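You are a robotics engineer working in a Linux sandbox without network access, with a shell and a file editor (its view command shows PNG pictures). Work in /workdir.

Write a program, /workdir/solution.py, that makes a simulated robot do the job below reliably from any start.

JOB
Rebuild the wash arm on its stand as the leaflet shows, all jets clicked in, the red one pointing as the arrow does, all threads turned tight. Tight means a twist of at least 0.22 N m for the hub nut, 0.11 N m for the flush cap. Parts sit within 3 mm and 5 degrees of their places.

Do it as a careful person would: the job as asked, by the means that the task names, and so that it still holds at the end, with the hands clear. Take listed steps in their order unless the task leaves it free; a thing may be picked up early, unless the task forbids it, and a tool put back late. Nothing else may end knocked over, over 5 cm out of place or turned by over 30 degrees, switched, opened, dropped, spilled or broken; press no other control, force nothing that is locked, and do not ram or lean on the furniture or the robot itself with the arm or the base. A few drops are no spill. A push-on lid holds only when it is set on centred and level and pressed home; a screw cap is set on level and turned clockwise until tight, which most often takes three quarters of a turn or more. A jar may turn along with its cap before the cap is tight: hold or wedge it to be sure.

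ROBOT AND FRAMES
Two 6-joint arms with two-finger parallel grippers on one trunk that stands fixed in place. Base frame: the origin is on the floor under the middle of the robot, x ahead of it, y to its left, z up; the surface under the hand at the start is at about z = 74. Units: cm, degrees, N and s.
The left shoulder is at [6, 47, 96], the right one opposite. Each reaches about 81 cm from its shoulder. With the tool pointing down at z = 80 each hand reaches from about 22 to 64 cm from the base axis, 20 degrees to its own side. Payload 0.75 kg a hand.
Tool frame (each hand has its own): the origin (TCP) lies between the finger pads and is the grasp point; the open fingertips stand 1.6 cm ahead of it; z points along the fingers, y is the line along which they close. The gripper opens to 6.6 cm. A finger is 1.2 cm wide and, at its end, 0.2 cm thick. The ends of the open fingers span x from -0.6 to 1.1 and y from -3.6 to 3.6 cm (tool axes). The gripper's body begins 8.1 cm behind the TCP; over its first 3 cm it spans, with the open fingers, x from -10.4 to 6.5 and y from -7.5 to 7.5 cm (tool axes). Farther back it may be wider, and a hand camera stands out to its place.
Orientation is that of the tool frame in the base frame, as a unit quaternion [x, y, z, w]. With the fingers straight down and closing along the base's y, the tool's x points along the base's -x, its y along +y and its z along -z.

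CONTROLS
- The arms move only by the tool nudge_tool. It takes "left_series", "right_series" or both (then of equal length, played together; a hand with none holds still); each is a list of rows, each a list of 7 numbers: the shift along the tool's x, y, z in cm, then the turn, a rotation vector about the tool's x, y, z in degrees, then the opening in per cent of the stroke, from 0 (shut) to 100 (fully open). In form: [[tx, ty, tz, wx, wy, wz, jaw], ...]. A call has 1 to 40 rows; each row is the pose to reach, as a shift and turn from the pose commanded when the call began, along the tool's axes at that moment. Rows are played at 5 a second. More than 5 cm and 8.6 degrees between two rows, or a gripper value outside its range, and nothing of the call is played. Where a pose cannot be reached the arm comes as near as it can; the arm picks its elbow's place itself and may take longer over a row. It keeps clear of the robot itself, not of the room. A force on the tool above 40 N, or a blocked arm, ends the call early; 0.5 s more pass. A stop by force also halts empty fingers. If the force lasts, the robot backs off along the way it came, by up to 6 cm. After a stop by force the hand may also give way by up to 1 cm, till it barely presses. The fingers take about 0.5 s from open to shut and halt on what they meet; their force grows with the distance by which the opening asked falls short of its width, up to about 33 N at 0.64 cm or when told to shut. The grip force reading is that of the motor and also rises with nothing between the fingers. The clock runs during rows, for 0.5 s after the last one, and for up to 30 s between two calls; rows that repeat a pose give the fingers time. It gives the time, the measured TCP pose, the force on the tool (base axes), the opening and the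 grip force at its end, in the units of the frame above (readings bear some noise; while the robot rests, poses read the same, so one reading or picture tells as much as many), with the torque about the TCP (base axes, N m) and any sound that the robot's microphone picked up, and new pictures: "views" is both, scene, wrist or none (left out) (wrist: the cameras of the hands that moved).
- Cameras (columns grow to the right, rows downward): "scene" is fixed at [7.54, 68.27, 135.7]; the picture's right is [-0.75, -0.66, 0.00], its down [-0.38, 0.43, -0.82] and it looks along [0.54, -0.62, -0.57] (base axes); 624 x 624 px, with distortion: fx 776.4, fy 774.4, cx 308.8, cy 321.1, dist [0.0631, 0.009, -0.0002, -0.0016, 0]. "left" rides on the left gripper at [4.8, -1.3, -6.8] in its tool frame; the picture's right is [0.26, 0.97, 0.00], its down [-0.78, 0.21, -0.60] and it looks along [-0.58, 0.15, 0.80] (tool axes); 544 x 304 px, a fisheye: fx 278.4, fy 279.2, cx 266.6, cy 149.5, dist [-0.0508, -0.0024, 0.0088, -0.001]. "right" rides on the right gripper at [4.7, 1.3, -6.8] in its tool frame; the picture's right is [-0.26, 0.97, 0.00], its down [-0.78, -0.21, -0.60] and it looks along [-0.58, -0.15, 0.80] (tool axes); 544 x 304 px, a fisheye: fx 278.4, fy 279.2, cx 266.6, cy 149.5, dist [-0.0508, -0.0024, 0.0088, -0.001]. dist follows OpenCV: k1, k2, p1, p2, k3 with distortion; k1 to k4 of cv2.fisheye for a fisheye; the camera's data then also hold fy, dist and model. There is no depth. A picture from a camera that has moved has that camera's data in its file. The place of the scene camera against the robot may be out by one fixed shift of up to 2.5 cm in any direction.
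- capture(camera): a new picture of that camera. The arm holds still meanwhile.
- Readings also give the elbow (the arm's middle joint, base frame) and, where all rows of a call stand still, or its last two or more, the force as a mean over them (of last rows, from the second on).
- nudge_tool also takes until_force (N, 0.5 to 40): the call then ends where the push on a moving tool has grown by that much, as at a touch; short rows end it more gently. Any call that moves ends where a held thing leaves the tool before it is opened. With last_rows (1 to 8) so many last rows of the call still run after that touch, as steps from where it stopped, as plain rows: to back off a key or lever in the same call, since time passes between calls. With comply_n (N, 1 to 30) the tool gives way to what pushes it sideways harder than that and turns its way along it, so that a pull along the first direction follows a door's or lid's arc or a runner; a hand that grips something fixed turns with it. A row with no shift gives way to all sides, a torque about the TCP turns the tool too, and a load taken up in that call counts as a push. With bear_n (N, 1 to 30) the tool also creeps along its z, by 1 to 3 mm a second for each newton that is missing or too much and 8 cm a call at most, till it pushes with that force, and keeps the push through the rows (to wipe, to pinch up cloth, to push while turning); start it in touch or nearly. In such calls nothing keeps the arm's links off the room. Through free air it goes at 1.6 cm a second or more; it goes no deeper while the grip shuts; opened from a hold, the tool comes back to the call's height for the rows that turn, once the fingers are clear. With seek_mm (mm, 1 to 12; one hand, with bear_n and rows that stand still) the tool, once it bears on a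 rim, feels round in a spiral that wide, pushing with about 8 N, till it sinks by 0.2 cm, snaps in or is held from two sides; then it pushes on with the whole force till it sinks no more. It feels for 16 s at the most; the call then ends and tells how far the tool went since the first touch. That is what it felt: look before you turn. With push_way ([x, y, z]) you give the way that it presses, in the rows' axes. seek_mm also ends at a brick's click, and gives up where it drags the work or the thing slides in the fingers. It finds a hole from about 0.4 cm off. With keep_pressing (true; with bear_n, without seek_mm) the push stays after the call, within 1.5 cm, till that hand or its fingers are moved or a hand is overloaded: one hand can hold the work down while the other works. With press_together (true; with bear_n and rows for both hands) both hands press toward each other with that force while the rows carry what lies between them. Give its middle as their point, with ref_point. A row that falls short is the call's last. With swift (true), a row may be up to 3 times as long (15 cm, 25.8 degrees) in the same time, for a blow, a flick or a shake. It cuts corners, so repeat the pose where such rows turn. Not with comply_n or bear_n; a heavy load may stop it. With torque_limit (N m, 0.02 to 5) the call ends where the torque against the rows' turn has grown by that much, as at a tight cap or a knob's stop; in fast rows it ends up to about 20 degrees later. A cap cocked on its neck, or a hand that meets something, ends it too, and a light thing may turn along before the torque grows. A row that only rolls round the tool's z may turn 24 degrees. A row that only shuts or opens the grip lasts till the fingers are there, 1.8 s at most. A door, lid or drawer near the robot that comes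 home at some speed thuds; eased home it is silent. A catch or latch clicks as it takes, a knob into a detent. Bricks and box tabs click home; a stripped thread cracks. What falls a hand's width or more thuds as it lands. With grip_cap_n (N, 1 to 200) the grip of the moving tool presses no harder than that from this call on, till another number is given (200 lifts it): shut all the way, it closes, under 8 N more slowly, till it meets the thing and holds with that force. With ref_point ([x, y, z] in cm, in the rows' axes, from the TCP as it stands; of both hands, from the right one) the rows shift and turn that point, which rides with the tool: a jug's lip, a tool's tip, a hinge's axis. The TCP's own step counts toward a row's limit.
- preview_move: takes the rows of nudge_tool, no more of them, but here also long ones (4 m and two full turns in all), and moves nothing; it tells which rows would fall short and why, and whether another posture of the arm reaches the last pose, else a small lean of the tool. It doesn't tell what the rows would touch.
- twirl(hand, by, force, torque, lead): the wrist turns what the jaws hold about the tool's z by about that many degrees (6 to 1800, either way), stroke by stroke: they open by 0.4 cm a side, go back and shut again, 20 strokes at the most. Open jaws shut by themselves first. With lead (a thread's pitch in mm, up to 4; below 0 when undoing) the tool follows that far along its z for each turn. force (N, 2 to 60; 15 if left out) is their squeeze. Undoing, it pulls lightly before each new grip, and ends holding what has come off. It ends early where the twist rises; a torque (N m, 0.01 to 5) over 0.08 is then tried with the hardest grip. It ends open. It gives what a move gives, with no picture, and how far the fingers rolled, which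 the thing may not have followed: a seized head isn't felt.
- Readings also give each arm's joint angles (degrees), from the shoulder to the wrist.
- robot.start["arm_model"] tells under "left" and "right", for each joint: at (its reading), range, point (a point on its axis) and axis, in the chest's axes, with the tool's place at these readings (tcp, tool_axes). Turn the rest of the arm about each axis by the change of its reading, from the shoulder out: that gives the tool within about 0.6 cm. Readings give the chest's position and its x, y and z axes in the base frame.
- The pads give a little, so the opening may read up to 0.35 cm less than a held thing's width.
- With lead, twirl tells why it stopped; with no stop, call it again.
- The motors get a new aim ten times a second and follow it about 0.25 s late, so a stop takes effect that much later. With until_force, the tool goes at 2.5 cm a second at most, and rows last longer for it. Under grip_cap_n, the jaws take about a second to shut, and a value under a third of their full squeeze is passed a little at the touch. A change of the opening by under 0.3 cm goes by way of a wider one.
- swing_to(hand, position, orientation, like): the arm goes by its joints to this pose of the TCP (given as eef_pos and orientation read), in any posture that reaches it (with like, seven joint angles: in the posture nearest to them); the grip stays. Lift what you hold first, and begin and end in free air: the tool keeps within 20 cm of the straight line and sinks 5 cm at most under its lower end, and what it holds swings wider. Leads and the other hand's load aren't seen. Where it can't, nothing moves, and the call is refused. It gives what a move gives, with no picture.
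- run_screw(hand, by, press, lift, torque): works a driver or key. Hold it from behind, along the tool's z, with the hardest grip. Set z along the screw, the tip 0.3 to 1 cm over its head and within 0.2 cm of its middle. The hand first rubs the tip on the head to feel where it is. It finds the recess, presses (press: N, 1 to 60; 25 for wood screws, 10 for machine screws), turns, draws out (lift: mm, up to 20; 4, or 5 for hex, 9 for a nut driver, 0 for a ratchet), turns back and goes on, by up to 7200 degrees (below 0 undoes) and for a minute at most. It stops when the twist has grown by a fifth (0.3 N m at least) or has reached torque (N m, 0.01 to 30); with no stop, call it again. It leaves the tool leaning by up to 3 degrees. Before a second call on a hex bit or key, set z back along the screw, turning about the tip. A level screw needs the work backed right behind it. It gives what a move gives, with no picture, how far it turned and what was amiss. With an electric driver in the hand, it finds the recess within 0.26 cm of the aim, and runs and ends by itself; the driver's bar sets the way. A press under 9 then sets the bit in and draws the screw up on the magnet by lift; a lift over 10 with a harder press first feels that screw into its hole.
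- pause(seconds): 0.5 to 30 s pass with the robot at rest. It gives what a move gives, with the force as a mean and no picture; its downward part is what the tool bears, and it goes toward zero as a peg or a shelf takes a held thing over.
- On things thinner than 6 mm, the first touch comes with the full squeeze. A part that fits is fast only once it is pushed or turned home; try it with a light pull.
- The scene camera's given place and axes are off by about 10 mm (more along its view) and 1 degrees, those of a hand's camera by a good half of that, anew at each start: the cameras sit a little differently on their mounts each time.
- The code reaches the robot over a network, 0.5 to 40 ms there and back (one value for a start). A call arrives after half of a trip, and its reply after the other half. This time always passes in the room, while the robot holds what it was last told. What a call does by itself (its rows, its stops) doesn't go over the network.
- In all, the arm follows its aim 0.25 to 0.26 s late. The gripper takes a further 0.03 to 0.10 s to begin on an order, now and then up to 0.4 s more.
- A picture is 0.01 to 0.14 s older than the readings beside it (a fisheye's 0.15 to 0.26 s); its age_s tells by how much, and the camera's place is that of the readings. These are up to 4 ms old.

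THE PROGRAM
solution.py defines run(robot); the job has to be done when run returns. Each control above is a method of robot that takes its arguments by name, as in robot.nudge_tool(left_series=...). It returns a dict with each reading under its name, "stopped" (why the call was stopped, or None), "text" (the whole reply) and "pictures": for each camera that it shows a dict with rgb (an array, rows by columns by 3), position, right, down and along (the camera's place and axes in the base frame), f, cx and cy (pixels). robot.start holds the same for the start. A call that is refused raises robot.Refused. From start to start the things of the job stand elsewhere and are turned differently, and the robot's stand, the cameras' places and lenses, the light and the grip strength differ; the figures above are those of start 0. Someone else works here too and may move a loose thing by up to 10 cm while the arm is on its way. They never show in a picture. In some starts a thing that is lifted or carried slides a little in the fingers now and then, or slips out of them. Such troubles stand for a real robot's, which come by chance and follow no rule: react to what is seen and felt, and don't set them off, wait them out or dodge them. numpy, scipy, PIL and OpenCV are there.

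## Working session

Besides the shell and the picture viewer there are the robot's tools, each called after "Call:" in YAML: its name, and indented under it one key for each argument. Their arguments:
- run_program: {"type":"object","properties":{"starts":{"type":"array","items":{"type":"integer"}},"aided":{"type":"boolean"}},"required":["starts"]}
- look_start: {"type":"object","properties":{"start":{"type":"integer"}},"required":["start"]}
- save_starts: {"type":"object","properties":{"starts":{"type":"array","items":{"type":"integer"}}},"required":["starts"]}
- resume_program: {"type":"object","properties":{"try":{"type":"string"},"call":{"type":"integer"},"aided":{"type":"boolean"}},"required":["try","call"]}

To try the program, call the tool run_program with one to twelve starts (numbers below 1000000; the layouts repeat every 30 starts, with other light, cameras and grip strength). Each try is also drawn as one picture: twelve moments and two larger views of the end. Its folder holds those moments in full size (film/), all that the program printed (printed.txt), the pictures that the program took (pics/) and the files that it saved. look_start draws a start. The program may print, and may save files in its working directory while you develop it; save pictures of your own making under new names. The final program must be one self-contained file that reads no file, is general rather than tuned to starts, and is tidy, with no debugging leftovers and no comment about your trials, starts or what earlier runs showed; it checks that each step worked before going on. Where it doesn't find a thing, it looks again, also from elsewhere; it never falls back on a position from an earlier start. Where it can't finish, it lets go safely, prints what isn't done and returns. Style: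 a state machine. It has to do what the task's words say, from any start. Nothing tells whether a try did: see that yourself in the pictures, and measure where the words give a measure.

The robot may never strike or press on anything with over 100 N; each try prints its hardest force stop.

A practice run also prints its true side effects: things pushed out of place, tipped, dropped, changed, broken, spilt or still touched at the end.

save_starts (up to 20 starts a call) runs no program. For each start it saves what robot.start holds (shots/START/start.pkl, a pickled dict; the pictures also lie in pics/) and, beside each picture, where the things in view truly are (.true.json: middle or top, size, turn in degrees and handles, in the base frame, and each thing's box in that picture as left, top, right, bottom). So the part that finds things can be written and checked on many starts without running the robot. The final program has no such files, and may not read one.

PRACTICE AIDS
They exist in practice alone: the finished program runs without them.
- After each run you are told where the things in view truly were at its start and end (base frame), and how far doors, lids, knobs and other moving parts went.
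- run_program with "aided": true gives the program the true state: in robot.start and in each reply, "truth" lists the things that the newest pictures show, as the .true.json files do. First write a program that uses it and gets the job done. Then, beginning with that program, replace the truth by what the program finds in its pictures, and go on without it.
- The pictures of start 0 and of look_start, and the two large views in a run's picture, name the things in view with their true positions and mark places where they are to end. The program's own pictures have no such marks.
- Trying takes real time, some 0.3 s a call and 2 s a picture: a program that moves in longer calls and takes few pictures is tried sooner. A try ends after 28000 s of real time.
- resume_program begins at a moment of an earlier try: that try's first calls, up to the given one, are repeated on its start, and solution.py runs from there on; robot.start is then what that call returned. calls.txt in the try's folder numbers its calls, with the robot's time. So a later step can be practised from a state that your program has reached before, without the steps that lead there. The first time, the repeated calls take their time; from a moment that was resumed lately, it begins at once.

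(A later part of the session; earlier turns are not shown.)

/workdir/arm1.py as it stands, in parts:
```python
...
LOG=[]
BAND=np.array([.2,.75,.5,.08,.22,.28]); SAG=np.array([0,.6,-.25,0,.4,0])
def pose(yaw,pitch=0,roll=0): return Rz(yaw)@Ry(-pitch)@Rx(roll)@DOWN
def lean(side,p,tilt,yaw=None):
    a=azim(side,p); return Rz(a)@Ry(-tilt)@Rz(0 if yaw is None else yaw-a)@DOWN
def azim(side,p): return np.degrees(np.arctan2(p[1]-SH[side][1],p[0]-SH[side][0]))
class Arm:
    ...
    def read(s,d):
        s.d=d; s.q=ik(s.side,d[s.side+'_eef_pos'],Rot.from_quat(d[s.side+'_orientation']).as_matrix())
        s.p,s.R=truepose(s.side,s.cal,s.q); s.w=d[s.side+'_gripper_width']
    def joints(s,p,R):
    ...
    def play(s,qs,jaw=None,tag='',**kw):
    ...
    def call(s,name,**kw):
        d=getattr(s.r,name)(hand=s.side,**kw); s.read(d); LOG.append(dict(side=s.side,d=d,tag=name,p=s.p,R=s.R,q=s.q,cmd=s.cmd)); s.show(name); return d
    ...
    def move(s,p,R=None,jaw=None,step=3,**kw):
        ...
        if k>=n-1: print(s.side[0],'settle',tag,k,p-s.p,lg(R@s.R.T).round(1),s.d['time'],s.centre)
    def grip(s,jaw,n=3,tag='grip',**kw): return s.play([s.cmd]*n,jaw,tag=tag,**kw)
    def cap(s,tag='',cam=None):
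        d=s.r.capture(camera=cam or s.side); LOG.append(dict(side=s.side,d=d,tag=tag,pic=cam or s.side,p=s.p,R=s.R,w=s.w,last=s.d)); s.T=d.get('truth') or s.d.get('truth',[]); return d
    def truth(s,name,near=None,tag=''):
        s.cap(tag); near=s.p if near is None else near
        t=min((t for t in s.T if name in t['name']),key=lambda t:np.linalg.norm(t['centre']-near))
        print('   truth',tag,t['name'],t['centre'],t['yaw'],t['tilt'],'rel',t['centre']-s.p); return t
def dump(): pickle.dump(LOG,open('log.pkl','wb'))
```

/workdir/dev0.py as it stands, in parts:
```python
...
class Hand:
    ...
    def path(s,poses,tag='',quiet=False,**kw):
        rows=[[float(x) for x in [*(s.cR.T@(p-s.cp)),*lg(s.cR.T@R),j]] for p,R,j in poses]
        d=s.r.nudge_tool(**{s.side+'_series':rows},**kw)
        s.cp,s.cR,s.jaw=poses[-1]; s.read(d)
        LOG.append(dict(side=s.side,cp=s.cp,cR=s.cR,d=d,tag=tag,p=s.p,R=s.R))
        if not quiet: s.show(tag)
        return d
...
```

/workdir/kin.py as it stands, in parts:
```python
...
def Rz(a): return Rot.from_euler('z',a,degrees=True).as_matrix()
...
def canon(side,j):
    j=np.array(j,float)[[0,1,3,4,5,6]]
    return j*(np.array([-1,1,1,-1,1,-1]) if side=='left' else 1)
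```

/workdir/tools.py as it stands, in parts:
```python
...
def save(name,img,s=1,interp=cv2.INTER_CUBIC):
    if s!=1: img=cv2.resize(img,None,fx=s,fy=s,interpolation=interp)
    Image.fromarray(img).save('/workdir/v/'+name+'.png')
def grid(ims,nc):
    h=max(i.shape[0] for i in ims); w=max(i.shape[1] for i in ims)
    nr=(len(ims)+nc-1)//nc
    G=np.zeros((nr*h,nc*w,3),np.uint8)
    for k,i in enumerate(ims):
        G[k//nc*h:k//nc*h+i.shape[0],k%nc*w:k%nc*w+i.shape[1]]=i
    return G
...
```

```bash
cd /workdir; d=$(ls -d runs/* | tail -1); cat $d/out.txt | cut -c1-330
```

```text
0.3 [-0.03  0.41 -0.05  0.23  0.48  0.35] [ 0.18 -0.11 -0.25 -0.08 -0.33 -0.2 ]
0.6 [ 0.16  0.5  -0.05  0.33  0.45  0.26] [ 0.14  0.1  -0.55 -0.03 -0.15  0.04]
0.9 [ 0.34  0.67 -0.15  0.32  0.37  0.43] [ 0.11  0.23 -0.75  0.13  0.08  0.02]
1.2 [ 0.45  1.24 -0.7   0.61  0.54  0.5 ] [ 0.15 -0.04 -0.5  -0.01  0.06  0.1 ]
1.3 [ 0.62  1.3  -0.99  0.54  0.85  0.69] [ 0.03 -0.   -0.31  0.11 -0.2  -0.04]
1.4 [ 0.63  1.3  -0.95  0.54  0.81  0.71] [ 0.07  0.1  -0.45  0.16 -0.11 -0.01]
1.5 [ 0.72  1.33 -0.92  0.55  0.75  0.68] [ 0.03  0.17 -0.58  0.2  -0.    0.07]
1.55 [ 0.8   1.34 -0.83  0.54  0.64  0.86] [-0.02  0.21 -0.72  0.23  0.13 -0.08]
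1.6 [ 0.75  1.61 -1.28  1.    0.98  0.74] [ 0.05 -0.01 -0.32 -0.2  -0.18  0.06]
1.65 [ 0.75  1.62 -1.27  1.    0.97  0.74] [ 0.08  0.03 -0.38 -0.17 -0.14  0.09]
None [ 0.76  1.64 -1.27  1.    0.95  0.74] [ 0.07  0.01 -0.38 -0.17 -0.12  0.08]
1.2 [ 0.72  1.65 -1.26  1.    0.92  0.7 ] [-0.12 -0.45  0.06 -0.4  -0.32 -0.1 ]
0.8 [ 0.62  1.68 -0.76  0.55  0.66  0.67] [-0.22 -0.88 -0.04 -0.15 -0.26 -0.27]
0.4 [ 0.25  1.66 -0.68  0.49  0.72  0.46] [-0.05 -1.26  0.28 -0.29 -0.52 -0.26]
0 [ 0.11  1.69 -0.6   0.1   0.77  0.25] [-0.11 -1.69  0.6  -0.1  -0.77 -0.25]
-0.2 [ 0.09  1.68 -0.62  0.1   0.8   0.23] [-0.19 -1.88  0.82 -0.2  -0.9  -0.33]
-0.4 [-0.16  1.33  0.21  0.07  0.18  0.1 ] [-0.04 -1.73  0.19 -0.27 -0.38 -0.3 ]
-0.6 [-0.24  1.24  0.28  0.14  0.09  0.01] [-0.06 -1.84  0.32 -0.44 -0.39 -0.31]
-0.7 [-0.22  1.1   0.34 -0.32  0.02 -0.18] [-0.13 -1.8   0.36 -0.03 -0.37 -0.17]
-0.8 [-0.3   1.09  0.31 -0.32  0.06 -0.1 ] [-0.1  -1.89  0.49 -0.08 -0.46 -0.3 ]
-1.5 [-0.48  0.38  0.69 -0.7   0.14 -0.19] [-0.27 -1.88  0.81 -0.05 -0.89 -0.56]
None [-0.52  0.27  0.81 -0.64  0.03 -0.25] [-0.23 -1.77  0.69 -0.11 -0.78 -0.5 ]
-3 [-1.39 -1.16  2.38 -1.42 -0.76 -1.12] [-0.11 -1.84  0.62 -0.08 -0.74 -0.38]
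-3.1 [-1.45 -1.26  2.55 -1.41 -0.82 -1.19] [-0.1  -1.84  0.55 -0.14 -0.73 -0.36]
-3.2 [-1.51 -1.27  2.51 -1.41 -0.77 -1.25] [-0.09 -1.93  0.69 -0.19 -0.83 -0.35]
-3.3 [-1.57 -1.27  2.43 -1.41 -0.69 -1.3 ] [-0.08 -2.03  0.87 -0.24 -0.96 -0.35]
-1 [-0.53 -0.82  1.14 -0.52 -0.36 -0.68] [ 0.03 -0.18 -0.14  0.02 -0.14  0.18]
0 [-0.11  0.14  0.02 -0.09  0.35 -0.18] [ 0.11 -0.14 -0.02  0.09 -0.35  0.18]
0.3 [ 0.15  2.04 -1.52 -0.18  1.17  0.09] [ 0.   -1.74  1.22  0.33 -1.02  0.06]
0.6 [ 0.24  2.12 -1.81 -0.17  1.27  0.19] [ 0.06 -1.52  1.21  0.47 -0.97  0.11]
0.9 [ 0.32  1.93 -2.17  0.07  1.48  0.29] [ 0.13 -1.03  1.27  0.38 -1.03  0.16]
1.2 [ 0.62  1.93 -2.09 -0.04  1.27  0.43] [-0.02 -0.73  0.89  0.64 -0.67  0.17]
1.3 [ 0.64  1.91 -2.03  0.42  1.25  0.42] [ 0.01 -0.61  0.73  0.23 -0.6   0.23]
1.4 [ 0.6   2.08 -2.12  0.52  1.4   0.38] [ 0.1  -0.68  0.72  0.18 -0.7   0.32]
1.5 [ 0.61  2.07 -2.05  0.52  1.35  0.38] [ 0.14 -0.57  0.55  0.23 -0.6   0.37]
1.55 [ 0.63  1.97 -1.71  0.41  1.1   0.4 ] [ 0.14 -0.42  0.16  0.37 -0.33  0.38]
1.6 [ 0.65  2.08 -1.63  0.4   1.03  0.56] [ 0.15 -0.48  0.03  0.4  -0.23  0.24]
1.65 [ 0.65  2.03 -1.51  0.4   0.95  0.4 ] [ 0.17 -0.38 -0.14  0.42 -0.13  0.42]
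None [ 0.66  2.2  -1.76  0.51  1.15  0.41] [ 0.17 -0.55  0.11  0.32 -0.33  0.41]
1.2 [ 0.65  2.13 -1.63  0.51  1.09  0.4 ] [-0.05 -0.93  0.43  0.09 -0.49  0.2 ]
0.8 [ 0.59  2.05 -1.47  0.16  1.1   0.51] [-0.19 -1.25  0.67  0.24 -0.7  -0.11]
0.4 [ 0.18  2.1  -1.91  0.27  1.65  0.23] [ 0.02 -1.7   1.51 -0.07 -1.45 -0.03]
0 [ 0.    2.07 -0.44 -0.09  0.42  0.09] [-0.   -2.07  0.44  0.09 -0.42 -0.09]
-0.2 [-0.05  1.69 -0.15 -0.08  0.39  0.05] [-0.05 -1.89  0.35 -0.02 -0.49 -0.15]
-0.4 [-0.13  1.69 -0.21 -0.31  0.45 -0.01] [-0.07 -2.09  0.61  0.11 -0.65 -0.19]
-0.6 [-0.23  1.69 -0.25 -0.31  0.49 -0.11] [-0.07 -2.29  0.85  0.01 -0.79 -0.19]
-0.7 [-0.23  1.53 -0.08 -0.31  0.48 -0.11] [-0.12 -2.23  0.78 -0.04 -0.83 -0.24]
-0.8 [-0.33  1.58 -0.24 -0.31  0.6  -0.21] [-0.07 -2.38  1.04 -0.09 -1.   -0.19]
-1.5 [-0.63  1.    0.19 -0.85  0.38 -0.47] [-0.12 -2.5   1.31  0.1  -1.13 -0.28]
None [-0.65  0.82  0.43 -0.84  0.2  -0.5 ] [-0.1  -2.32  1.07  0.09 -0.95 -0.25]
-3 [-1.51 -0.69  1.89 -1.55 -0.71 -1.32] [ 0.01 -2.31  1.11  0.05 -0.79 -0.18]
-3.1 [-1.51 -0.82  2.13 -1.55 -0.81 -1.32] [-0.04 -2.28  0.97  0.   -0.74 -0.23]
-3.2 [-1.51 -0.85  2.16 -1.55 -0.8  -1.32] [-0.09 -2.35  1.04 -0.05 -0.8  -0.28]
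-3.3 [-1.59 -0.83  2.03 -1.55 -0.69 -1.5 ] [-0.06 -2.47  1.27 -0.1  -0.96 -0.15]
-1 [-0.33 -0.96  1.69 -0.98 -0.56 -0.43] [-0.17 -0.04 -0.69  0.48  0.06 -0.07]
0 [-0.21  0.02  0.28  0.02  0.28 -0.29] [ 0.21 -0.02 -0.28 -0.02 -0.28  0.29]
```

```bash
cd /workdir; cat > an8.py <<'E'
from tools import *; from kin import *
np.set_printoptions(precision=2,suppress=True,linewidth=200)
L=pickle.load(open('runs/009_start6/log.pkl','rb'))
c=L[0]['cmd']
for l in L[:27]:
    d=l['d']; j=canon('left',d['left_joint angles']); p,R=fk('left',j); cp,cR=fk('left',l['cmd'])
    print(l['cmd']-c,j-c,d['left_joint angles'][2],'| fk-read',p-d['left_eef_pos'],lg(R@Rot.from_quat(d['left_orientation']).as_matrix().T))
print(L[3]['d']['text'])
E
python3 an8.py
```

```text
[0. 0. 0. 0. 0. 0.] [-0.09  0.42  0.42 -0.11  0.01  0.27] 0.0 | fk-read [-0.02  0.01  0.  ] [ 0.09  0.04 -0.09]
[ 0.15  0.3  -0.3   0.15  0.15  0.15] [-0.09  0.42 -0.08  0.29  0.51  0.27] 0.0 | fk-read [-0.03 -0.02  0.01] [ 0.03 -0.05  0.01]
[ 0.3  0.6 -0.6  0.3  0.3  0.3] [ 0.21  0.52 -0.08  0.29  0.51  0.37] 0.0 | fk-read [ 0.02  0.02 -0.01] [ 0.02  0.06 -0.05]
[ 0.45  0.9  -0.9   0.45  0.45  0.45] [ 0.31  0.72 -0.28  0.29  0.51  0.57] 0.0 | fk-read [-0.03 -0.03  0.02] [ 0.03  0.06 -0.15]
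[ 0.6  1.2 -1.2  0.6  0.6  0.6] [ 0.51  1.22 -0.68  0.59  0.61  0.57] 0.0 | fk-read [0.02 0.05 0.01] [ 0.05  0.06 -0.01]
[ 0.65  1.3  -1.3   0.65  0.65  0.65] [ 0.61  1.32 -0.98  0.59  0.81  0.67] 0.0 | fk-read [ 0.01 -0.01 -0.02] [ 0.   -0.04  0.  ]
[ 0.7  1.4 -1.4  0.7  0.7  0.7] [ 0.61  1.32 -0.98  0.59  0.81  0.67] 0.0 | fk-read [-0.   -0.02 -0.  ] [ 0.   -0.04  0.  ]
[ 0.75  1.5  -1.5   0.75  0.75  0.75] [ 0.71  1.32 -0.98  0.59  0.81  0.77] 0.0 | fk-read [ 0.01 -0.01  0.04] [ 0.01 -0.04 -0.1 ]
[ 0.77  1.55 -1.55  0.77  0.78  0.78] [ 0.81  1.42 -0.98  0.59  0.81  0.87] 0.0 | fk-read [0.02 0.01 0.01] [0.1  0.01 0.  ]
[ 0.8  1.6 -1.6  0.8  0.8  0.8] [ 0.81  1.62 -1.28  0.89  1.01  0.87] 0.0 | fk-read [ 0.01  0.02 -0.01] [-0.02  0.11 -0.05]
[ 0.83  1.65 -1.65  0.82  0.83  0.83] [ 0.81  1.62 -1.28  0.89  1.01  0.87] 0.0 | fk-read [0.01 0.02 0.  ] [-0.02  0.11 -0.05]
[ 0.6  1.2 -1.2  0.6  0.6  0.6] [ 0.71  1.62 -1.28  0.89  1.01  0.87] 0.0 | fk-read [-0.05 -0.01  0.04] [-0.02  0.11 -0.15]
[ 0.4  0.8 -0.8  0.4  0.4  0.4] [ 0.61  1.62 -0.68  0.49  0.71  0.77] 0.0 | fk-read [-0.05  0.02  0.01] [ 0.03  0.09 -0.1 ]
[ 0.2  0.4 -0.4  0.2  0.2  0.2] [ 0.21  1.62 -0.68  0.49  0.71  0.47] 0.0 | fk-read [-0.03 -0.03  0.03] [-0.04 -0.02 -0.05]
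[0. 0. 0. 0. 0. 0.] [ 0.11  1.62 -0.48  0.09  0.71  0.37] 0.0 | fk-read [-0.02  0.01  0.  ] [-0.01  0.01 -0.12]
[-0.1 -0.2  0.2 -0.1 -0.1 -0.1] [ 0.11  1.62 -0.48  0.09  0.71  0.37] 0.0 | fk-read [-0.    0.02 -0.02] [-0.01  0.01 -0.12]
[-0.2 -0.4  0.4 -0.2 -0.2 -0.2] [-0.19  1.32  0.12  0.09  0.21  0.07] 0.0 | fk-read [-0.   -0.04  0.05] [-0.05 -0.05  0.01]
[-0.3 -0.6  0.6 -0.3 -0.3 -0.3] [-0.19  1.32  0.22  0.09  0.21  0.07] 0.0 | fk-read [ 0.01  0.03 -0.04] [0.08 0.11 0.01]
[-0.35 -0.7   0.7  -0.35 -0.35 -0.35] [-0.29  1.12  0.22 -0.21  0.21 -0.13] 0.0 | fk-read [-0.03 -0.01  0.04] [ 0.13 -0.05 -0.13]
[-0.4 -0.8  0.8 -0.4 -0.4 -0.4] [-0.29  1.12  0.22 -0.21  0.11 -0.23] 0.0 | fk-read [0.04 0.   0.02] [ 0.03 -0.1   0.12]
[-0.75 -1.5   1.5  -0.75 -0.75 -0.75] [-0.49  0.42  0.72 -0.61  0.11 -0.33] 0.0 | fk-read [ 0.01  0.01 -0.05] [ 0.07 -0.06  0.11]
[-1.5 -3.   3.  -1.5 -1.5 -1.5] [-1.39 -1.18  2.32 -1.41 -0.69 -1.03] 0.0 | fk-read [ 0.   -0.01  0.05] [-0.01 -0.01 -0.09]
[-1.55 -3.1   3.1  -1.55 -1.55 -1.55] [-1.49 -1.28  2.52 -1.41 -0.79 -1.23] 0.0 | fk-read [-0.03 -0.02  0.03] [-0.02 -0.01  0.  ]
[-1.6 -3.2  3.2 -1.6 -1.6 -1.6] [-1.49 -1.28  2.52 -1.41 -0.79 -1.23] 0.0 | fk-read [0.02 0.01 0.  ] [-0.02 -0.01  0.  ]
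[-1.65 -3.3   3.3  -1.65 -1.65 -1.65] [-1.59 -1.28  2.52 -1.41 -0.79 -1.33] 0.0 | fk-read [-0.02 -0.01 -0.04] [-0.02 -0.01  0.  ]
[-0.5 -1.   1.  -0.5 -0.5 -0.5] [-0.49 -0.88  1.22 -0.51 -0.39 -0.63] 0.0 | fk-read [0.02 0.03 0.01] [-0.   -0.01 -0.02]
[0. 0. 0. 0. 0. 0.] [-0.09  0.12  0.02 -0.01  0.41 -0.13] 0.0 | fk-read [0.02 0.04 0.02] [ 0.07 -0.04 -0.04]
time: 6.4
left_eef_pos: [34.26, 1.64, 89.59]
left_orientation: [0.437, 0.899, 0.021, 0.023]
left_wrist_force: [-3.7, 5.0, 1.2]
left_mean force: [-5.03, 8.62, 0.8]
left_wrist_torque: [0.2, 0.19, 0.05]
left_gripper_width: 6.61
left_gripper_force: 0.1
left_joint angles: [59.4, 39.6, 0.0, 61.5, -3.5, 78.1, 8.1]
left_elbow: [18.18, 26.48, 115.25]
right_eef_pos: [31.56, -15.81, 104.61]
right_orientation: [-0.003, 1.0, -0.005, -0.005]
right_wrist_force: [-0.7, -0.7, -0.6]
right_mean force: [-0.36, -0.71, 0.11]
right_wrist_torque: [-0.03, -0.02, 0.0]
right_gripper_width: 6.64
right_gripper_force: 0.1
right_joint angles: [50.6, 9.1, 0.0, 81.2, 0.1, 90.6, 50.3]
right_elbow: [12.48, -38.91, 124.7]
left joints allow a turn about the tool's z of: [180.0, -160.0]
chest position: [0.01, 0.0, 95.98]
chest axes: [[1.0, 0.0, 0.0], [0.0, 1.0, 0.0], [0.0, 0.0, 1.0]]
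```

```bash
cd /workdir
cat > solution.py <<'E'
import sys; sys.path.insert(0,'/workdir')
from arm1 import *
import io,contextlib,traceback
C=pickle.load(open('/workdir/cal004.pkl','rb'))
def run(robot):
  with open('out.txt','w') as f, contextlib.redirect_stdout(f):
   try:
    L=Arm(robot,'left',C[6,'left']); rng=np.random.default_rng(1)
    for name,D,rows in (('A',[.6,2.6,-1.6,1,-1.2,1],(1,1,0,0,0)),('B',[.6,2.6,-1.6,1,-1.2,1],(1,1,.5,.2,0,0)),('C',[.6,2.6,1.6,1,-2,1],(1,1,0,0,0))):
     D=np.array(D)
     for P in ([34,2,86],[36,12,84],[54,22,80]):
      R=lean('left',P,0,-50); L.move(P,R); o=np.array([0,-.9,0,-.1,-.4,-.1])+np.sign(D)*[.05,.9,.27,.05,.1,.1]
      for t in range(3):
        p=P+rng.uniform(-.15,.15,3); q=L.joints(p,R); out=[]
        for k in range(4 if t==0 else 3):
            L.play([q+o-D*a for a in rows]); e=p-L.p; a=np.radians(azim('left',p))
            out.append('%5.2f %5.2f %5.2f'%(e[0]*np.cos(a)+e[1]*np.sin(a),-e[0]*np.sin(a)+e[1]*np.cos(a),e[2])); o=o+(q-L.q)*(1 if t+k==0 else .6)
        print(name,' | '.join(out),o)
      # straight on down
      for dz in (.6,1.2):
        L.play([q+o-D*a for a in rows[:-1]]+[L.joints(p-[0,0,z],R)+o for z in np.r_[np.arange(.3,dz+.01,.3),dz,dz]]); e=p-[0,0,dz]-L.p; print('    down %5.2f %5.2f %5.2f'%(e[0]*np.cos(a)+e[1]*np.sin(a),-e[0]*np.sin(a)+e[1]*np.cos(a),e[2]),end='')
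      print()
   except Exception: traceback.print_exc(file=f)
   dump()
E
```

```text
(no output)
```

Call:
run_program:
  starts: [6]

```text
start 6: the program ran to its end; ended at 212 s after 117 calls; force stops 0; side effects: none; picture: runs/010_start6/film.png
truly, at the start (base frame, cm): service stand middle [41.7, 1.8, 78.7], turned -68.0 degrees; bearing bush middle [59.8, 1.2, 75.5], turned 66.0 degrees; wash arm middle [57.3, 30.5, 77.1], turned 4.0 degrees; thrust washer middle [54.5, 16.4, 74.4], turned -32.0 degrees; hub nut middle [60.3, 15.1, 75.0], turned 169.0 degrees; flush cap middle [58.6, -16.9, 75.1], turned 116.0 degrees; flush cap middle [59.2, -24.6, 75.9], turned 24.0 degrees; spray jet middle [59.6, -9.6, 75.4], turned -51.0 degrees; spray jet middle [35.4, -25.0, 75.4], turned 13.0 degrees; spray jet middle [41.3, -17.8, 75.4], turned -81.0 degrees; spray jet middle [57.8, -43.2, 75.4], turned 117.0 degrees; spray jet middle [64.8, 5.3, 75.4], turned 16.0 degrees; drive jet middle [36.3, -14.9, 75.4], turned -128.0 degrees; jet board middle [52.0, -31.0, 74.9], turned -90.0 degrees; arm board middle [56.7, 33.6, 74.7], turned -92.0 degrees
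truly, at the end (base frame, cm): service stand middle [41.7, 1.8, 78.7], turned -68.0 degrees; bearing bush middle [59.8, 1.2, 75.5], turned 66.0 degrees; wash arm middle [57.3, 30.5, 77.1], turned 4.0 degrees; thrust washer middle [54.5, 16.4, 74.4], turned -32.0 degrees; hub nut middle [60.3, 15.1, 75.0], turned 169.0 degrees; flush cap middle [58.6, -16.9, 75.1], turned 116.0 degrees; flush cap middle [59.2, -24.6, 75.9], turned 24.0 degrees; spray jet middle [59.6, -9.6, 75.4], turned -51.0 degrees; spray jet middle [35.4, -25.0, 75.4], turned 13.0 degrees; spray jet middle [41.3, -17.8, 75.4], turned -81.0 degrees; spray jet middle [57.8, -43.2, 75.4], turned 117.0 degrees; spray jet middle [64.8, 5.3, 75.4], turned 16.0 degrees; drive jet middle [36.3, -14.9, 75.4], turned -128.0 degrees; arm board middle [56.7, 33.6, 74.7], turned -92.0 degrees; wash arm leaflet middle [78.1, -3.4, 87.3], turned -87.0 degrees; jet board middle [52.0, -31.0, 74.9], turned -90.0 degrees
```

```bash
cd /workdir; d=$(ls -d runs/* | tail -1); cat $d/out.txt | cut -c1-330
```

```text
A  0.22 -0.03  0.10 | -0.17  0.09 -0.03 | -0.03  0.02  0.03 | -0.13 -0.05  0.08 [-0.01 -0.17 -0.24  0.16 -0.51  0.19]
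A -0.04  0.08 -0.04 |  0.15  0.06 -0.06 |  0.10  0.08 -0.05 [ 0.17  0.18 -0.71  0.05 -0.36  0.37]
A -0.05 -0.04 -0.15 |  0.06 -0.03  0.10 |  0.02 -0.10  0.06 [ 0.04  0.19 -0.73  0.09 -0.38  0.26]
    down -0.17 -0.04 -0.14    down -0.13  0.01  0.05
A -0.04  0.07 -0.16 |  0.05 -0.05  0.17 |  0.10  0.04  0.02 | -0.00  0.00  0.09 [ 0.08  0.13 -0.51  0.08 -0.29  0.21]
A -0.04  0.13  0.01 |  0.18  0.04 -0.04 |  0.05 -0.12 -0.12 [ 0.16  0.29 -0.59 -0.02 -0.57  0.17]
A  0.02 -0.00 -0.02 |  0.02 -0.02 -0.05 |  0.03 -0.12  0.01 [-0.02  0.44 -0.79  0.17 -0.46 -0.01]
    down -0.17 -0.02 -0.05    down -0.39  0.10 -0.22
A  0.17  0.21  0.05 | -0.16 -0.10  0.11 | -0.09 -0.02  0.06 |  0.15  0.08 -0.05 [ 0.1  -0.15 -0.26  0.37 -0.7   0.09]
A -0.07 -0.03 -0.15 |  0.02  0.14  0.02 |  0.02 -0.13  0.06 [ 0.09 -0.1  -0.28  0.38 -0.66  0.06]
A  0.02  0.15 -0.02 |  0.03 -0.12  0.13 | -0.11 -0.01 -0.00 [ 0.09 -0.22 -0.16  0.41 -0.63 -0.04]
    down -0.06 -0.06 -0.13    down -0.21 -0.15 -0.36
B  0.02  0.04 -0.00 | -0.01  0.09  0.00 |  0.04  0.07 -0.03 | -0.02 -0.01  0.03 [ 0.16 -0.14 -0.02  0.02 -0.85  0.07]
B  0.02 -0.05  0.05 | -0.01 -0.03 -0.10 |  0.03  0.06 -0.01 [ 0.11  0.01 -0.22  0.14 -0.72  0.14]
B  0.03  0.02  0.03 | -0.06 -0.07  0.02 |  0.06  0.03  0.04 [ 0.06  0.   -0.32  0.24 -0.61  0.24]
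    down -0.16 -0.06 -0.07    down -0.32  0.01 -0.35
B  0.08  0.08 -0.15 |  0.02 -0.01  0.06 |  0.07  0.06 -0.00 |  0.01  0.06  0.01 [ 0.16  0.34 -0.64  0.14 -0.44  0.19]
B -0.10  0.00 -0.08 | -0.06 -0.10  0.10 | -0.01  0.02 -0.04 [ 0.07  0.15 -0.28  0.23 -0.67  0.02]
B  0.01 -0.03  0.03 | -0.02  0.03  0.09 |  0.02 -0.06 -0.06 [ 0.03  0.13 -0.31  0.21 -0.62 -0.18]
    down -0.14  0.02 -0.09    down -0.31  0.03 -0.25
B  0.07  0.22 -0.07 | -0.04  0.06  0.12 | -0.01  0.03 -0.03 |  0.09 -0.01 -0.01 [ 0.16  0.08 -0.38  0.44 -0.63  0.06]
B -0.04 -0.04  0.01 | -0.01 -0.10  0.05 | -0.03  0.02  0.05 [ 0.11 -0.13 -0.1   0.39 -0.76 -0.06]
B -0.05  0.05  0.07 |  0.01 -0.02 -0.11 |  0.08  0.04  0.12 [ 0.13 -0.14 -0.19  0.41 -0.66 -0.05]
    down -0.18 -0.09 -0.15    down -0.17 -0.08 -0.20
C -0.03 -0.02  0.09 | -0.08 -0.12  0.02 | -0.03  0.11  0.05 | -0.05  0.10  0.01 [ 0.04 -0.41  0.78  0.06 -0.65  0.02]
C  0.05  0.15  0.03 |  0.11 -0.07  0.30 | -0.15 -0.03 -0.27 [ 0.1  -0.44  0.75 -0.01 -0.62  0.02]
C  0.10 -0.13  0.09 |  0.00  0.15 -0.28 |  0.03 -0.08 -0.07 [ 0.   -0.15  0.53  0.15 -0.66  0.15]
    down -0.03 -0.06 -0.03    down  0.02 -0.02 -0.17
C -0.07 -0.08 -0.21 | -0.05  0.24 -0.10 |  0.03  0.04  0.11 | -0.16 -0.03  0.00 [ 0.03 -0.13  0.95  0.26 -1.11  0.03]
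C  0.14 -0.11  0.02 |  0.04 -0.05  0.10 |  0.13  0.02  0.15 [-0.    0.16  0.09  0.07 -0.3  -0.18]
C  0.05  0.02 -0.01 | -0.00 -0.07  0.01 | -0.13 -0.01  0.02 [-0.09  0.04  0.28  0.16 -0.41 -0.08]
    down -0.04  0.13 -0.10    down -0.11  0.17 -0.09
C -0.07  0.20 -0.12 | -0.03  0.02  0.01 |  0.09 -0.10  0.23 | -0.01  0.12  0.06 [ 0.13 -0.11  0.35  0.39 -0.42 -0.03]
C -0.05 -0.02 -0.05 | -0.11 -0.04 -0.03 | -0.03  0.00  0.01 [ 0.11 -0.4   1.02  0.35 -0.94  0.06]
C  0.02  0.02 -0.06 |  0.10  0.00  0.05 |  0.12 -0.07 -0.03 [ 0.1   0.03  0.23  0.28 -0.43  0.12]
    down  0.17 -0.06 -0.02    down -0.07 -0.04 -0.04
```

```bash
cd /workdir; tail -4 runs/008_start6/calls.txt | cut -c1-200; python3 - <<'E'
import re
s=open('arm1.py').read()
s=s.replace("    def grip(s,","""    def lower(s,p,R,tol=.07,n=4,on=0,**kw):
        p=np.array(p,float); q=s.joints(p,R); sg=np.sign(s.joints(p-[0,0,.5],R)-q); sg[[0,3,5]]=1; D=sg*[.6,2.6,1.6,1,1.2,1]; kin=sg*[.05,.9,.27,.05,.1,.1]
        for k in range(n):
            o=s.centre+kin; s.play([q+o-D*a for a in (1,1,.5,.2,0,0)]); e=p-s.p; s.centre=s.centre+(q-s.q)*(.9 if k==0 else .6)
            if np.hypot(*e[:2])<tol and abs(e[2])<.15: break
        print(s.side[0],'lower',k,e)
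        if on:
            o=s.centre+kin; s.play([q+o-D*a for a in (1,1,.5,.2)]+[s.joints(p-[0,0,z],R)+o for z in np.r_[np.linspace(0,on,int(on/.25)+1),on,on]],**kw)
    def heal(s):
        off=s.cmd-s.q-[0,-.9,0,0,-.4,0]; b=np.array([.3,1.3,1,.5,.7,.5]); s.cmd=s.cmd-(off-np.clip(off,-b,b)); s.centre=np.array([0,-.9,0,0,-.4,0])
    def grip(s,""")
s=s.replace("BAND=np.array([.2,.75,.5,.08,.22,.28]); SAG=np.array([0,.6,-.25,0,.4,0])","BAND=np.array([.07,.9,.3,.05,.1,.1]); SAG=np.array([0,.9,0,0,.4,0])")
open('arm1.py','w').write(s)
E
cat > solution.py <<'E'
import sys; sys.path.insert(0,'/workdir')
from arm1 import *
import io,contextlib,traceback
C=pickle.load(open('/workdir/cal004.pkl','rb'))
Z=np.array([0,0,1.])
def pick(H,name,c,R,zt,width,xo=0.):
    g=np.array([c[0],c[1],zt])-R[:,2]*1.57*0.7-R[:,0]*xo; g[2]=zt-R[2,2]*1.57
    H.move([*H.p[:2],max(H.p[2],88)]); H.move([*(g-R[:,2]*6)[:2],88],R,jaw=min(100,(width+1.6)/.066))
    H.move(g-R[:,2]*4,R); H.cap('over '+name); H.move(g+Z*.5,R,step=1.5); H.lower(g,R,tol=.1); H.grip(0,tag='grip '+name)
    H.move(H.p+Z*6,R); t=H.truth(name,tag='held'); return np.array(t['centre'])-H.p,H.R.copy()
def hover(H,rel,R0,Rt,p): return p-Rt@R0.T@rel
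def run(robot):
  with open('out.txt','w') as f, contextlib.redirect_stdout(f):
   try:
    L=Arm(robot,'left',C[6,'left']); R=Arm(robot,'right',C[6,'right'])
    S=np.array([35.2,5.35,74]); yaw=-63; ax=Rz(yaw)[:,0]
    c=np.array([60.3,15.1,75]); Rt=lean('left',c,14); rel,R0=pick(L,'nut',c,Rt,74.4,3.3,0)
    Rt=lean('left',S,14); top=hover(L,rel,R0,Rt,S+Z*(9.4+1.05)); L.move(L.p+Z*6); L.move(top+Z*2,Rt); L.lower(top+Z*.3,Rt,on=2,tag='nut on'); L.truth('nut')
    L.grip(70); t=L.truth('nut'); L.move(L.p+Z*4); L.heal()
    Rt=pose(-50); g=np.array([*S[:2],t['centre'][2]+1.1]); L.move(g+Z*3,Rt); L.move(g+Z*.5,Rt); L.lower(g,Rt)
    for k in range(6):
        L.call('twirl',by=180,force=15,torque=.3,lead=1.5); t=L.truth('nut'); L.truth('stand')
        if 'tight' in L.d['text'] or 'twist' in L.d['text']: break
    L.heal(); L.move(L.p+Z*6); L.heal(); L.move([25,30,95],pose(-30))
    c=np.array([59.2,-24.6,75.9]); Rt=lean('right',c,0); rel,R0=pick(R,'cap',c,Rt,75.5,2.7,0)
    P=S+ax*14.3; Rt=pose(27); top=hover(R,rel,R0,Rt,P+Z*(7.7+1.15)); R.move(R.p+Z*5); R.move(top+Z*2,Rt); R.lower(top+Z*.3,Rt,on=2,tag='cap on'); R.truth('cap')
    for k in range(3):
        R.call('twirl',by=720,force=15,torque=.15,lead=1.5); t=R.truth('cap'); R.truth('stand')
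        if 'tight' in R.d['text'] or 'twist' in R.d['text']: break
    R.heal(); R.move(R.p+Z*6); R.heal()
    for c,x,mode in (([35.4,-25,75.4],4.5,0),([41.3,-17.8,75.4],7.5,1)):
        c=np.array(c); Rt=lean('right',c,0); rel,R0=pick(R,'spray',c,Rt,75.1,1.6,.35)
        P=S+ax*x; Rt=pose(27); top=hover(R,rel,R0,Rt,P+Z*(5.9+1.4)); R.move(R.p+Z*6); R.move(top+Z*2,Rt); R.lower(top+Z*.3,Rt,on=1.2,tag='jet in'); R.truth('spray')
        if mode==0:
            p=R.p.copy(); o=R.cmd-R.q
            for dz in (.5,1,1.5,2,2.5,3,3.5,4):
                R.play([R.joints(p-Z*dz,Rt)+o]*3,tag='press %.1f'%dz)
                if 'click' in R.d['text']: break
        else:
            R.play([R.cmd]*10,bear_n=15,tag='bear'); R.cmd=R.q+[0,2,0,0,0,0]
        R.truth('spray'); R.play([(R.q+R.centre+R.cmd)/2,R.q+R.centre,R.q+R.centre]); R.grip(45); R.move(R.p+Z*6); R.heal(); R.truth('spray')
   except Exception: traceback.print_exc(file=f)
   dump()
E
```

```text
113 149.7 s capture
114 151.1 s nudge_tool
115 152.6 s nudge_tool
116 152.7 s capture
```

Call:
resume_program:
  try: "008_start6"
  call: 115
  aided: true

```text
start 6: the program ran to its end; ended at 602 s after 123 calls; force stops 2, the hardest at 45 N; side effects: none; picture: runs/011_start6/film.png
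truly, at the start (base frame, cm): service stand middle [41.7, 1.8, 78.7], turned -68.0 degrees; bearing bush middle [59.8, 1.2, 75.5], turned 66.0 degrees; wash arm middle [57.3, 30.5, 77.1], turned 4.0 degrees; thrust washer middle [54.5, 16.4, 74.4], turned -32.0 degrees; hub nut middle [60.3, 15.1, 75.0], turned 169.0 degrees; flush cap middle [58.6, -16.9, 75.1], turned 116.0 degrees; flush cap middle [59.2, -24.6, 75.9], turned 24.0 degrees; spray jet middle [59.6, -9.6, 75.4], turned -51.0 degrees; spray jet middle [35.4, -25.0, 75.4], turned 13.0 degrees; spray jet middle [41.3, -17.8, 75.4], turned -81.0 degrees; spray jet middle [57.8, -43.2, 75.4], turned 117.0 degrees; spray jet middle [64.8, 5.3, 75.4], turned 16.0 degrees; drive jet middle [36.3, -14.9, 75.4], turned -128.0 degrees; jet board middle [52.0, -31.0, 74.9], turned -90.0 degrees; arm board middle [56.7, 33.6, 74.7], turned -92.0 degrees
truly, at the end (base frame, cm): service stand middle [34.9, 5.1, 78.7], turned -65.0 degrees; wash arm middle [34.9, 5.0, 80.0], turned -65.0 degrees; thrust washer middle [34.8, 5.0, 81.5], turned -139.0 degrees; hub nut middle [34.9, 5.1, 83.7], turned -45.0 degrees; flush cap middle [58.6, -16.9, 75.1], turned 116.0 degrees; flush cap middle [41.0, -8.0, 81.5], turned -108.0 degrees; spray jet middle [59.6, -9.6, 75.4], turned -51.0 degrees; spray jet middle [49.9, 15.0, 74.8], turned 174.0 degrees; spray jet middle [39.2, -1.1, 81.5], turned -95.0 degrees; spray jet middle [57.8, -43.2, 75.4], turned 117.0 degrees; spray jet middle [64.8, 5.3, 75.4], turned 16.0 degrees; drive jet middle [36.3, -14.9, 75.4], turned -128.0 degrees; jet board middle [52.0, -31.0, 74.9], turned -90.0 degrees; arm board middle [56.7, 33.6, 74.7], turned -92.0 degrees; wash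 arm leaflet middle [78.1, -3.4, 87.3], turned -87.0 degrees
```

```bash
cd /workdir; d=$(ls -d runs/* | tail -1); cat $d/out.txt | cut -c1-520
```

```text
l lower 1 [-0.04  0.09  0.05]
l grip nut at [60.2  15.18 75.88] off [ 0.06  0.55  0.42 -0.18 -0.5  -0.01] F [-16.8, 9.5, 3.5] [-0.16, -0.22, 0.01] w 3.3 24.0 165.3 
   truth held hub nut [60.3, 15.1, 81.0] 170.0 0 rel [ 0.13 -0.11 -0.81]
l lower 1 [-0.02 -0.03 -0.11]
l nut on at [35.49  5.18 84.68] off [ 0.05  1.8   0.91 -0.36 -0.41 -0.08] F [-1.3, 1.2, 15.3] [0.27, 0.23, 0.09] w 3.27 23.6 178.8 
   truth  hub nut [35.5, 5.0, 84.1] 152.0 18 rel [ 0.01 -0.18 -0.58]
l grip at [35.18  5.6  83.48] off [ 0.03  0.94 -0.   -0.3   0.22 -0.11] F [0.9, -0.5, 3.7] [0.21, 0.14, -0.01] w 4.67 0.0 180.2 
   truth  hub nut [35.5, 5.0, 83.8] 156.0 33 rel [ 0.32 -0.6   0.32]
l lower 2 [-0.05  0.05  0.12]
l twirl at [35.34  5.34 82.66] off [  0.36  -1.66   0.49  -1.18   1.23 -66.44] F [1.0, -0.6, 1.9] [0.15, 0.1, 0.01] w 6.58 0.1 234.3 ['fingers rolled: 180.0', 'strokes: 3']
   truth  hub nut [35.2, 5.4, 83.8] -20.0 0 rel [-0.14  0.06  1.14]
   truth  service stand [35.2, 5.4, 78.7] -63.0 0 rel [-0.14  0.06 -3.96]
l twirl at [35.37  5.3  82.68] off [  0.31  -1.35  -0.05  -1.05   2.02 -66.41] F [2.2, -5.1, 3.4] [0.08, -0.2, 0.19] w 3.33 13.4 243.6 ['fingers rolled: 0.0', 'strokes: 0', 'stopped: the jaws are shut, and hold nothing']
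   truth  hub nut [35.2, 5.4, 83.8] -20.0 0 rel [-0.17  0.1   1.12]
   truth  service stand [35.2, 5.4, 78.7] -63.0 0 rel [-0.17  0.1  -3.98]
l twirl at [35.39  5.4  82.99] off [  0.14  -1.27   0.47  -0.79   0.96 -66.08] F [-5.5, 8.9, 0.8] [-0.01, -0.1, -0.05] w 4.51 0.1 277.0 ['fingers rolled: 180.0', 'strokes: 5']
   truth  hub nut [35.2, 5.4, 83.8] 171.0 0 rel [-0.19  0.    0.81]
   truth  service stand [35.2, 5.4, 78.7] -63.0 0 rel [-0.19  0.   -4.29]
l twirl at [35.36  5.49 82.76] off [   0.25   -1.58    0.54   -1.17    0.76 -153.37] F [-2.8, 5.1, 1.2] [0.01, -0.04, -0.01] w 4.56 0.0 294.6 ['fingers rolled: 180.0', 'strokes: 3']
   truth  hub nut [35.2, 5.4, 83.7] -3.0 0 rel [-0.16 -0.09  0.94]
   truth  service stand [35.2, 5.4, 78.7] -63.0 0 rel [-0.16 -0.09 -4.06]
l twirl at [35.5   4.95 81.83] off [   0.64   -3.22    1.69   -1.72    1.5  -151.65] F [-0.6, 1.4, -0.6] [-0.17, -0.14, 0.01] w 6.55 0.1 363.6 ['fingers rolled: 76.0', 'strokes: 4']
   truth  hub nut [35.2, 5.4, 83.7] -63.0 0 rel [-0.3   0.45  1.87]
   truth  service stand [35.2, 5.4, 78.7] -63.0 0 rel [-0.3   0.45 -3.13]
l twirl at [37.11  6.3  81.77] off [  -1.46   -2.96    1.07   -2.41    1.83 -105.83] F [2.4, -4.6, 1.0] [0.27, 0.06, -0.01] w 6.54 0.1 388.0 ['fingers rolled: 18.0', 'strokes: 2', 'stopped: the twist at the wrist rose to the torque asked for']
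   truth  hub nut [35.2, 5.4, 83.7] -63.0 0 rel [-1.91 -0.9   1.93]
   truth  service stand [35.2, 5.4, 78.7] -63.0 0 rel [-1.91 -0.9  -3.07]
r lower 2 [ 0.06 -0.03  0.09]
r grip cap at [ 59.13 -24.58  76.95] off [0.05 0.9  0.13 0.01 0.02 0.09] F [-15.2, -5.8, 3.7] [0.11, -0.33, 0.02] w 2.5 24.1 410.6 
   truth held flush cap [59.4, -24.6, 82.0] 24.0 0 rel [ 0.11 -0.05 -1.  ]
r lower 1 [ 0.02 -0.04 -0.01]
r cap on at [41.57 -7.24 82.56] off [-0.13  1.28  0.4   0.3  -0.34 -0.02] F [2.0, 1.3, 10.5] [-0.21, 0.26, 0.0] w 2.5 24.0 423.9 
   truth  flush cap [41.7, -7.2, 81.6] 28.0 0 rel [ 0.13  0.04 -0.96]
r twirl at [41.64 -7.29 82.33] off [   0.33    0.57    1.27   -0.73   -1.19 -144.14] F [7.0, 7.2, -0.8] [-0.18, 0.22, 0.07] w 2.61 14.1 452.4 ['fingers rolled: 133.0', 'strokes: 5', 'stopped: the arm has no room for the strokes']
   truth  flush cap [41.6, -7.3, 81.5] -102.0 0 rel [-0.04 -0.01 -0.83]
   truth  service stand [35.2, 5.4, 78.7] -63.0 0 rel [-6.44 12.69 -3.63]
r twirl at [41.61 -7.48 81.9 ] off [   0.78    0.69    0.14   -1.69    0.01 -141.2 ] F [6.3, 5.6, -0.7] [-0.2, 0.25, 0.04] w 2.61 13.7 481.6 ['fingers rolled: 3.0', 'strokes: 3', 'stopped: the arm has no room for the strokes']
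   truth  flush cap [41.6, -7.4, 81.6] -103.0 0 rel [-0.01  0.08 -0.3 ]
   truth  service stand [35.2, 5.4, 78.7] -63.0 0 rel [-6.41 12.88 -3.2 ]
r twirl at [41.97 -7.32 81.63] off [ 1.08 -0.32  1.52 -2.07 -0.4  -2.03] F [4.9, 4.1, 0.4] [-0.27, 0.19, 0.09] w 3.04 13.8 526.6 ['fingers rolled: 0.0', 'strokes: 0', 'stopped: the grip shut on nothing']
   truth  flush cap [41.6, -7.3, 81.5] -104.0 0 rel [-0.37  0.02 -0.13]
   truth  service stand [35.2, 5.4, 78.7] -63.0 0 rel [-6.77 12.72 -2.93]
r lower 1 [-0.09 -0.01 -0.12]
r grip spray at [ 35.74 -24.8   76.74] off [ 0.1   0.94  0.19 -0.02  0.03  0.31] F [0.1, -2.2, 4.7] [0.12, -0.09, -0.05] w 1.47 23.6 541.3 
   truth held spray jet [35.3, -25.1, 81.7] 13.0 0 rel [-0.34 -0.26 -1.28]
r lower 3 [-0.01  0.03  0.09]
r jet in at [37.74  1.8  82.77] off [-0.    1.6   1.01  0.08 -0.74 -0.06] F [5.6, 7.8, 15.3] [-0.39, 0.2, 0.03] w 1.47 24.2 557.9 
   truth  spray jet [37.4, 1.6, 81.5] 4.0 1 rel [-0.34 -0.2  -1.27]
r press 0.5 at [37.77  1.84 82.77] off [ 0.08  2.81 -0.4  -0.14  0.33 -0.15] F [-4.9, -9.3, 16.1] [-0.3, 0.08, 0.03] w 1.47 23.7 559.1 
r press 1.0 at [37.91  1.93 82.49] off [ 0.15  2.81  0.02 -0.15  0.24 -0.18] F [-4.3, -7.3, 17.4] [-0.34, 0.12, -0.02] w 1.46 24.6 560.2 
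r press 1.5 at [37.99  2.02 82.22] off [ 0.2   2.83  0.41 -0.24  0.06  0.22] F [1.6, 0.2, 19.0] [-0.23, 0.18, 0.06] w 1.46 24.5 561.4 
r press 2.0 at [38.11  2.05 82.11] off [ 0.31  3.27  0.31 -0.35  0.12  0.4 ] F [-4.7, -10.5, 21.6] [0.35, 0.06, 0.1] w 1.43 23.9 562.5 
r press 2.5 at [38.2   2.03 81.98] off [ 0.37  3.33  0.9  -0.26 -0.61  0.41] F [-4.3, -6.9, 23.7] [-0.02, 0.28, 0.09] w 1.43 23.6 563.6 
r press 3.0 at [38.3   2.02 81.89] off [ 0.44  3.77  0.82 -0.19 -0.73  0.6 ] F [-3.6, -9.6, 27.1] [-0.04, 0.37, 0.16] w 1.43 24.2 564.8 
r press 3.5 at [38.52  2.1  81.73] off [ 0.61  3.88  1.26 -0.3  -0.88  0.8 ] F [-2.1, -6.4, 29.4] [-0.05, 0.44, 0.12] w 1.45 23.9 565.9 
r press 4.0 at [38.62  2.15 81.77] off [-0.7   0.58 -1.97  0.16  1.28  0.14] F [8.6, 11.4, 3.8] [0.01, 0.19, 0.04] w 1.46 23.7 567.1 ['stopped in row 3 (right hand): the force on the tool passed its limit at 40 N (the readings are from after the stop); the commanded pose is now the measured one']
   truth  spray jet [38.2, 1.9, 81.5] -3.0 10 rel [-0.42 -0.25 -0.27]
r grip at [39.31  1.74 81.8 ] off [ 0.59  0.56 -1.07  0.54  1.1   0.02] F [4.1, 2.0, 0.2] [0.07, -0.03, 0.03] w 2.93 0.1 570.5 
   truth  spray jet [49.9, 15.0, 74.8] 174.0 90 rel [ 11.4   13.1  -12.02]
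r lower 1 [ 0.03 -0.05  0.03]
r grip spray at [ 41.46 -17.59  76.58] off [ 0.04  0.78  0.33  0.02 -0.4   0.22] F [-3.9, -3.1, 2.4] [0.21, -0.13, -0.04] w 1.47 24.1 584.7 
   truth held spray jet [41.1, -17.7, 81.7] -82.0 2 rel [-0.22 -0.15 -1.06]
r lower 0 [0.03 0.01 0.02]
r jet in at [39.16 -1.11 82.49] off [ 0.14  1.77  0.6   0.34 -0.35  0.08] F [3.4, 2.0, 13.8] [-0.28, 0.27, 0.02] w 1.46 23.8 595.1 
   truth  spray jet [38.9, -1.3, 81.5] -94.0 2 rel [-0.26 -0.19 -0.99]
r bear at [39.31 -1.01 82.47] off [0.18 1.68 0.72 0.39 0.03 0.11] F [-0.1, -1.0, 16.9] [-0.29, 0.16, 0.04] w 1.46 23.7 597.7 
   truth  spray jet [39.1, -1.2, 81.5] -95.0 1 rel [-0.21 -0.19 -0.97]
r grip at [39.23 -0.78 82.39] off [-0.22  0.1  -0.37  0.05  0.84 -0.11] F [7.8, 11.0, 0.3] [-0.19, 0.23, -0.01] w 2.96 0.1 600.2 
   truth  spray jet [39.2, -1.1, 81.5] -95.0 0 rel [ 0.1  -0.39 -6.38]
```

```bash
cd /workdir
cat > an9.py <<'E'
from tools import *; import sys
L=[l for l in pickle.load(open(sys.argv[1]+'/log.pkl','rb')) if 'pic' in l]
if len(sys.argv)==2:
    for i,l in enumerate(L): print(i,l['side'],l['tag'],l['p'].round(1))
else: save('a',grid([L[int(i)]['d']['pictures'][L[int(i)]['pic']]['rgb'] for i in sys.argv[2:]],2),1.5)
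E
python3 an9.py runs/011_start6
```

```text
0 left over nut [59.2 16.1 79.8]
1 left held [60.2 15.2 81.8]
2 left  [35.5  5.2 84.7]
3 left  [35.2  5.6 83.5]
4 left  [35.3  5.3 82.7]
5 left  [35.3  5.3 82.7]
6 left  [35.4  5.3 82.7]
7 left  [35.4  5.3 82.7]
8 left  [35.4  5.4 83. ]
9 left  [35.4  5.4 83. ]
10 left  [35.4  5.5 82.8]
11 left  [35.4  5.5 82.8]
12 left  [35.5  5.  81.8]
13 left  [35.5  5.  81.8]
14 left  [37.1  6.3 81.8]
15 left  [37.1  6.3 81.8]
16 right over cap [ 58.7 -24.7  80.2]
17 right held [ 59.3 -24.6  83. ]
18 right  [41.6 -7.2 82.6]
19 right  [41.6 -7.3 82.3]
20 right  [41.6 -7.3 82.3]
21 right  [41.6 -7.5 81.9]
22 right  [41.6 -7.5 81.9]
23 right  [42.  -7.3 81.6]
24 right  [42.  -7.3 81.6]
25 right over spray [ 35.8 -24.6  81.6]
26 right held [ 35.6 -24.8  83. ]
27 right  [37.7  1.8 82.8]
28 right  [38.6  2.1 81.8]
29 right  [38.5  1.9 86.8]
30 right over spray [ 41.6 -17.5  81.3]
31 right held [ 41.3 -17.6  82.8]
32 right  [39.2 -1.1 82.5]
33 right  [39.3 -1.  82.5]
34 right  [39.1 -0.7 87.9]
```

```bash
cd /workdir; python3 an9.py runs/011_start6 3 14 18 27 29 32
```

```text
(no output)
```

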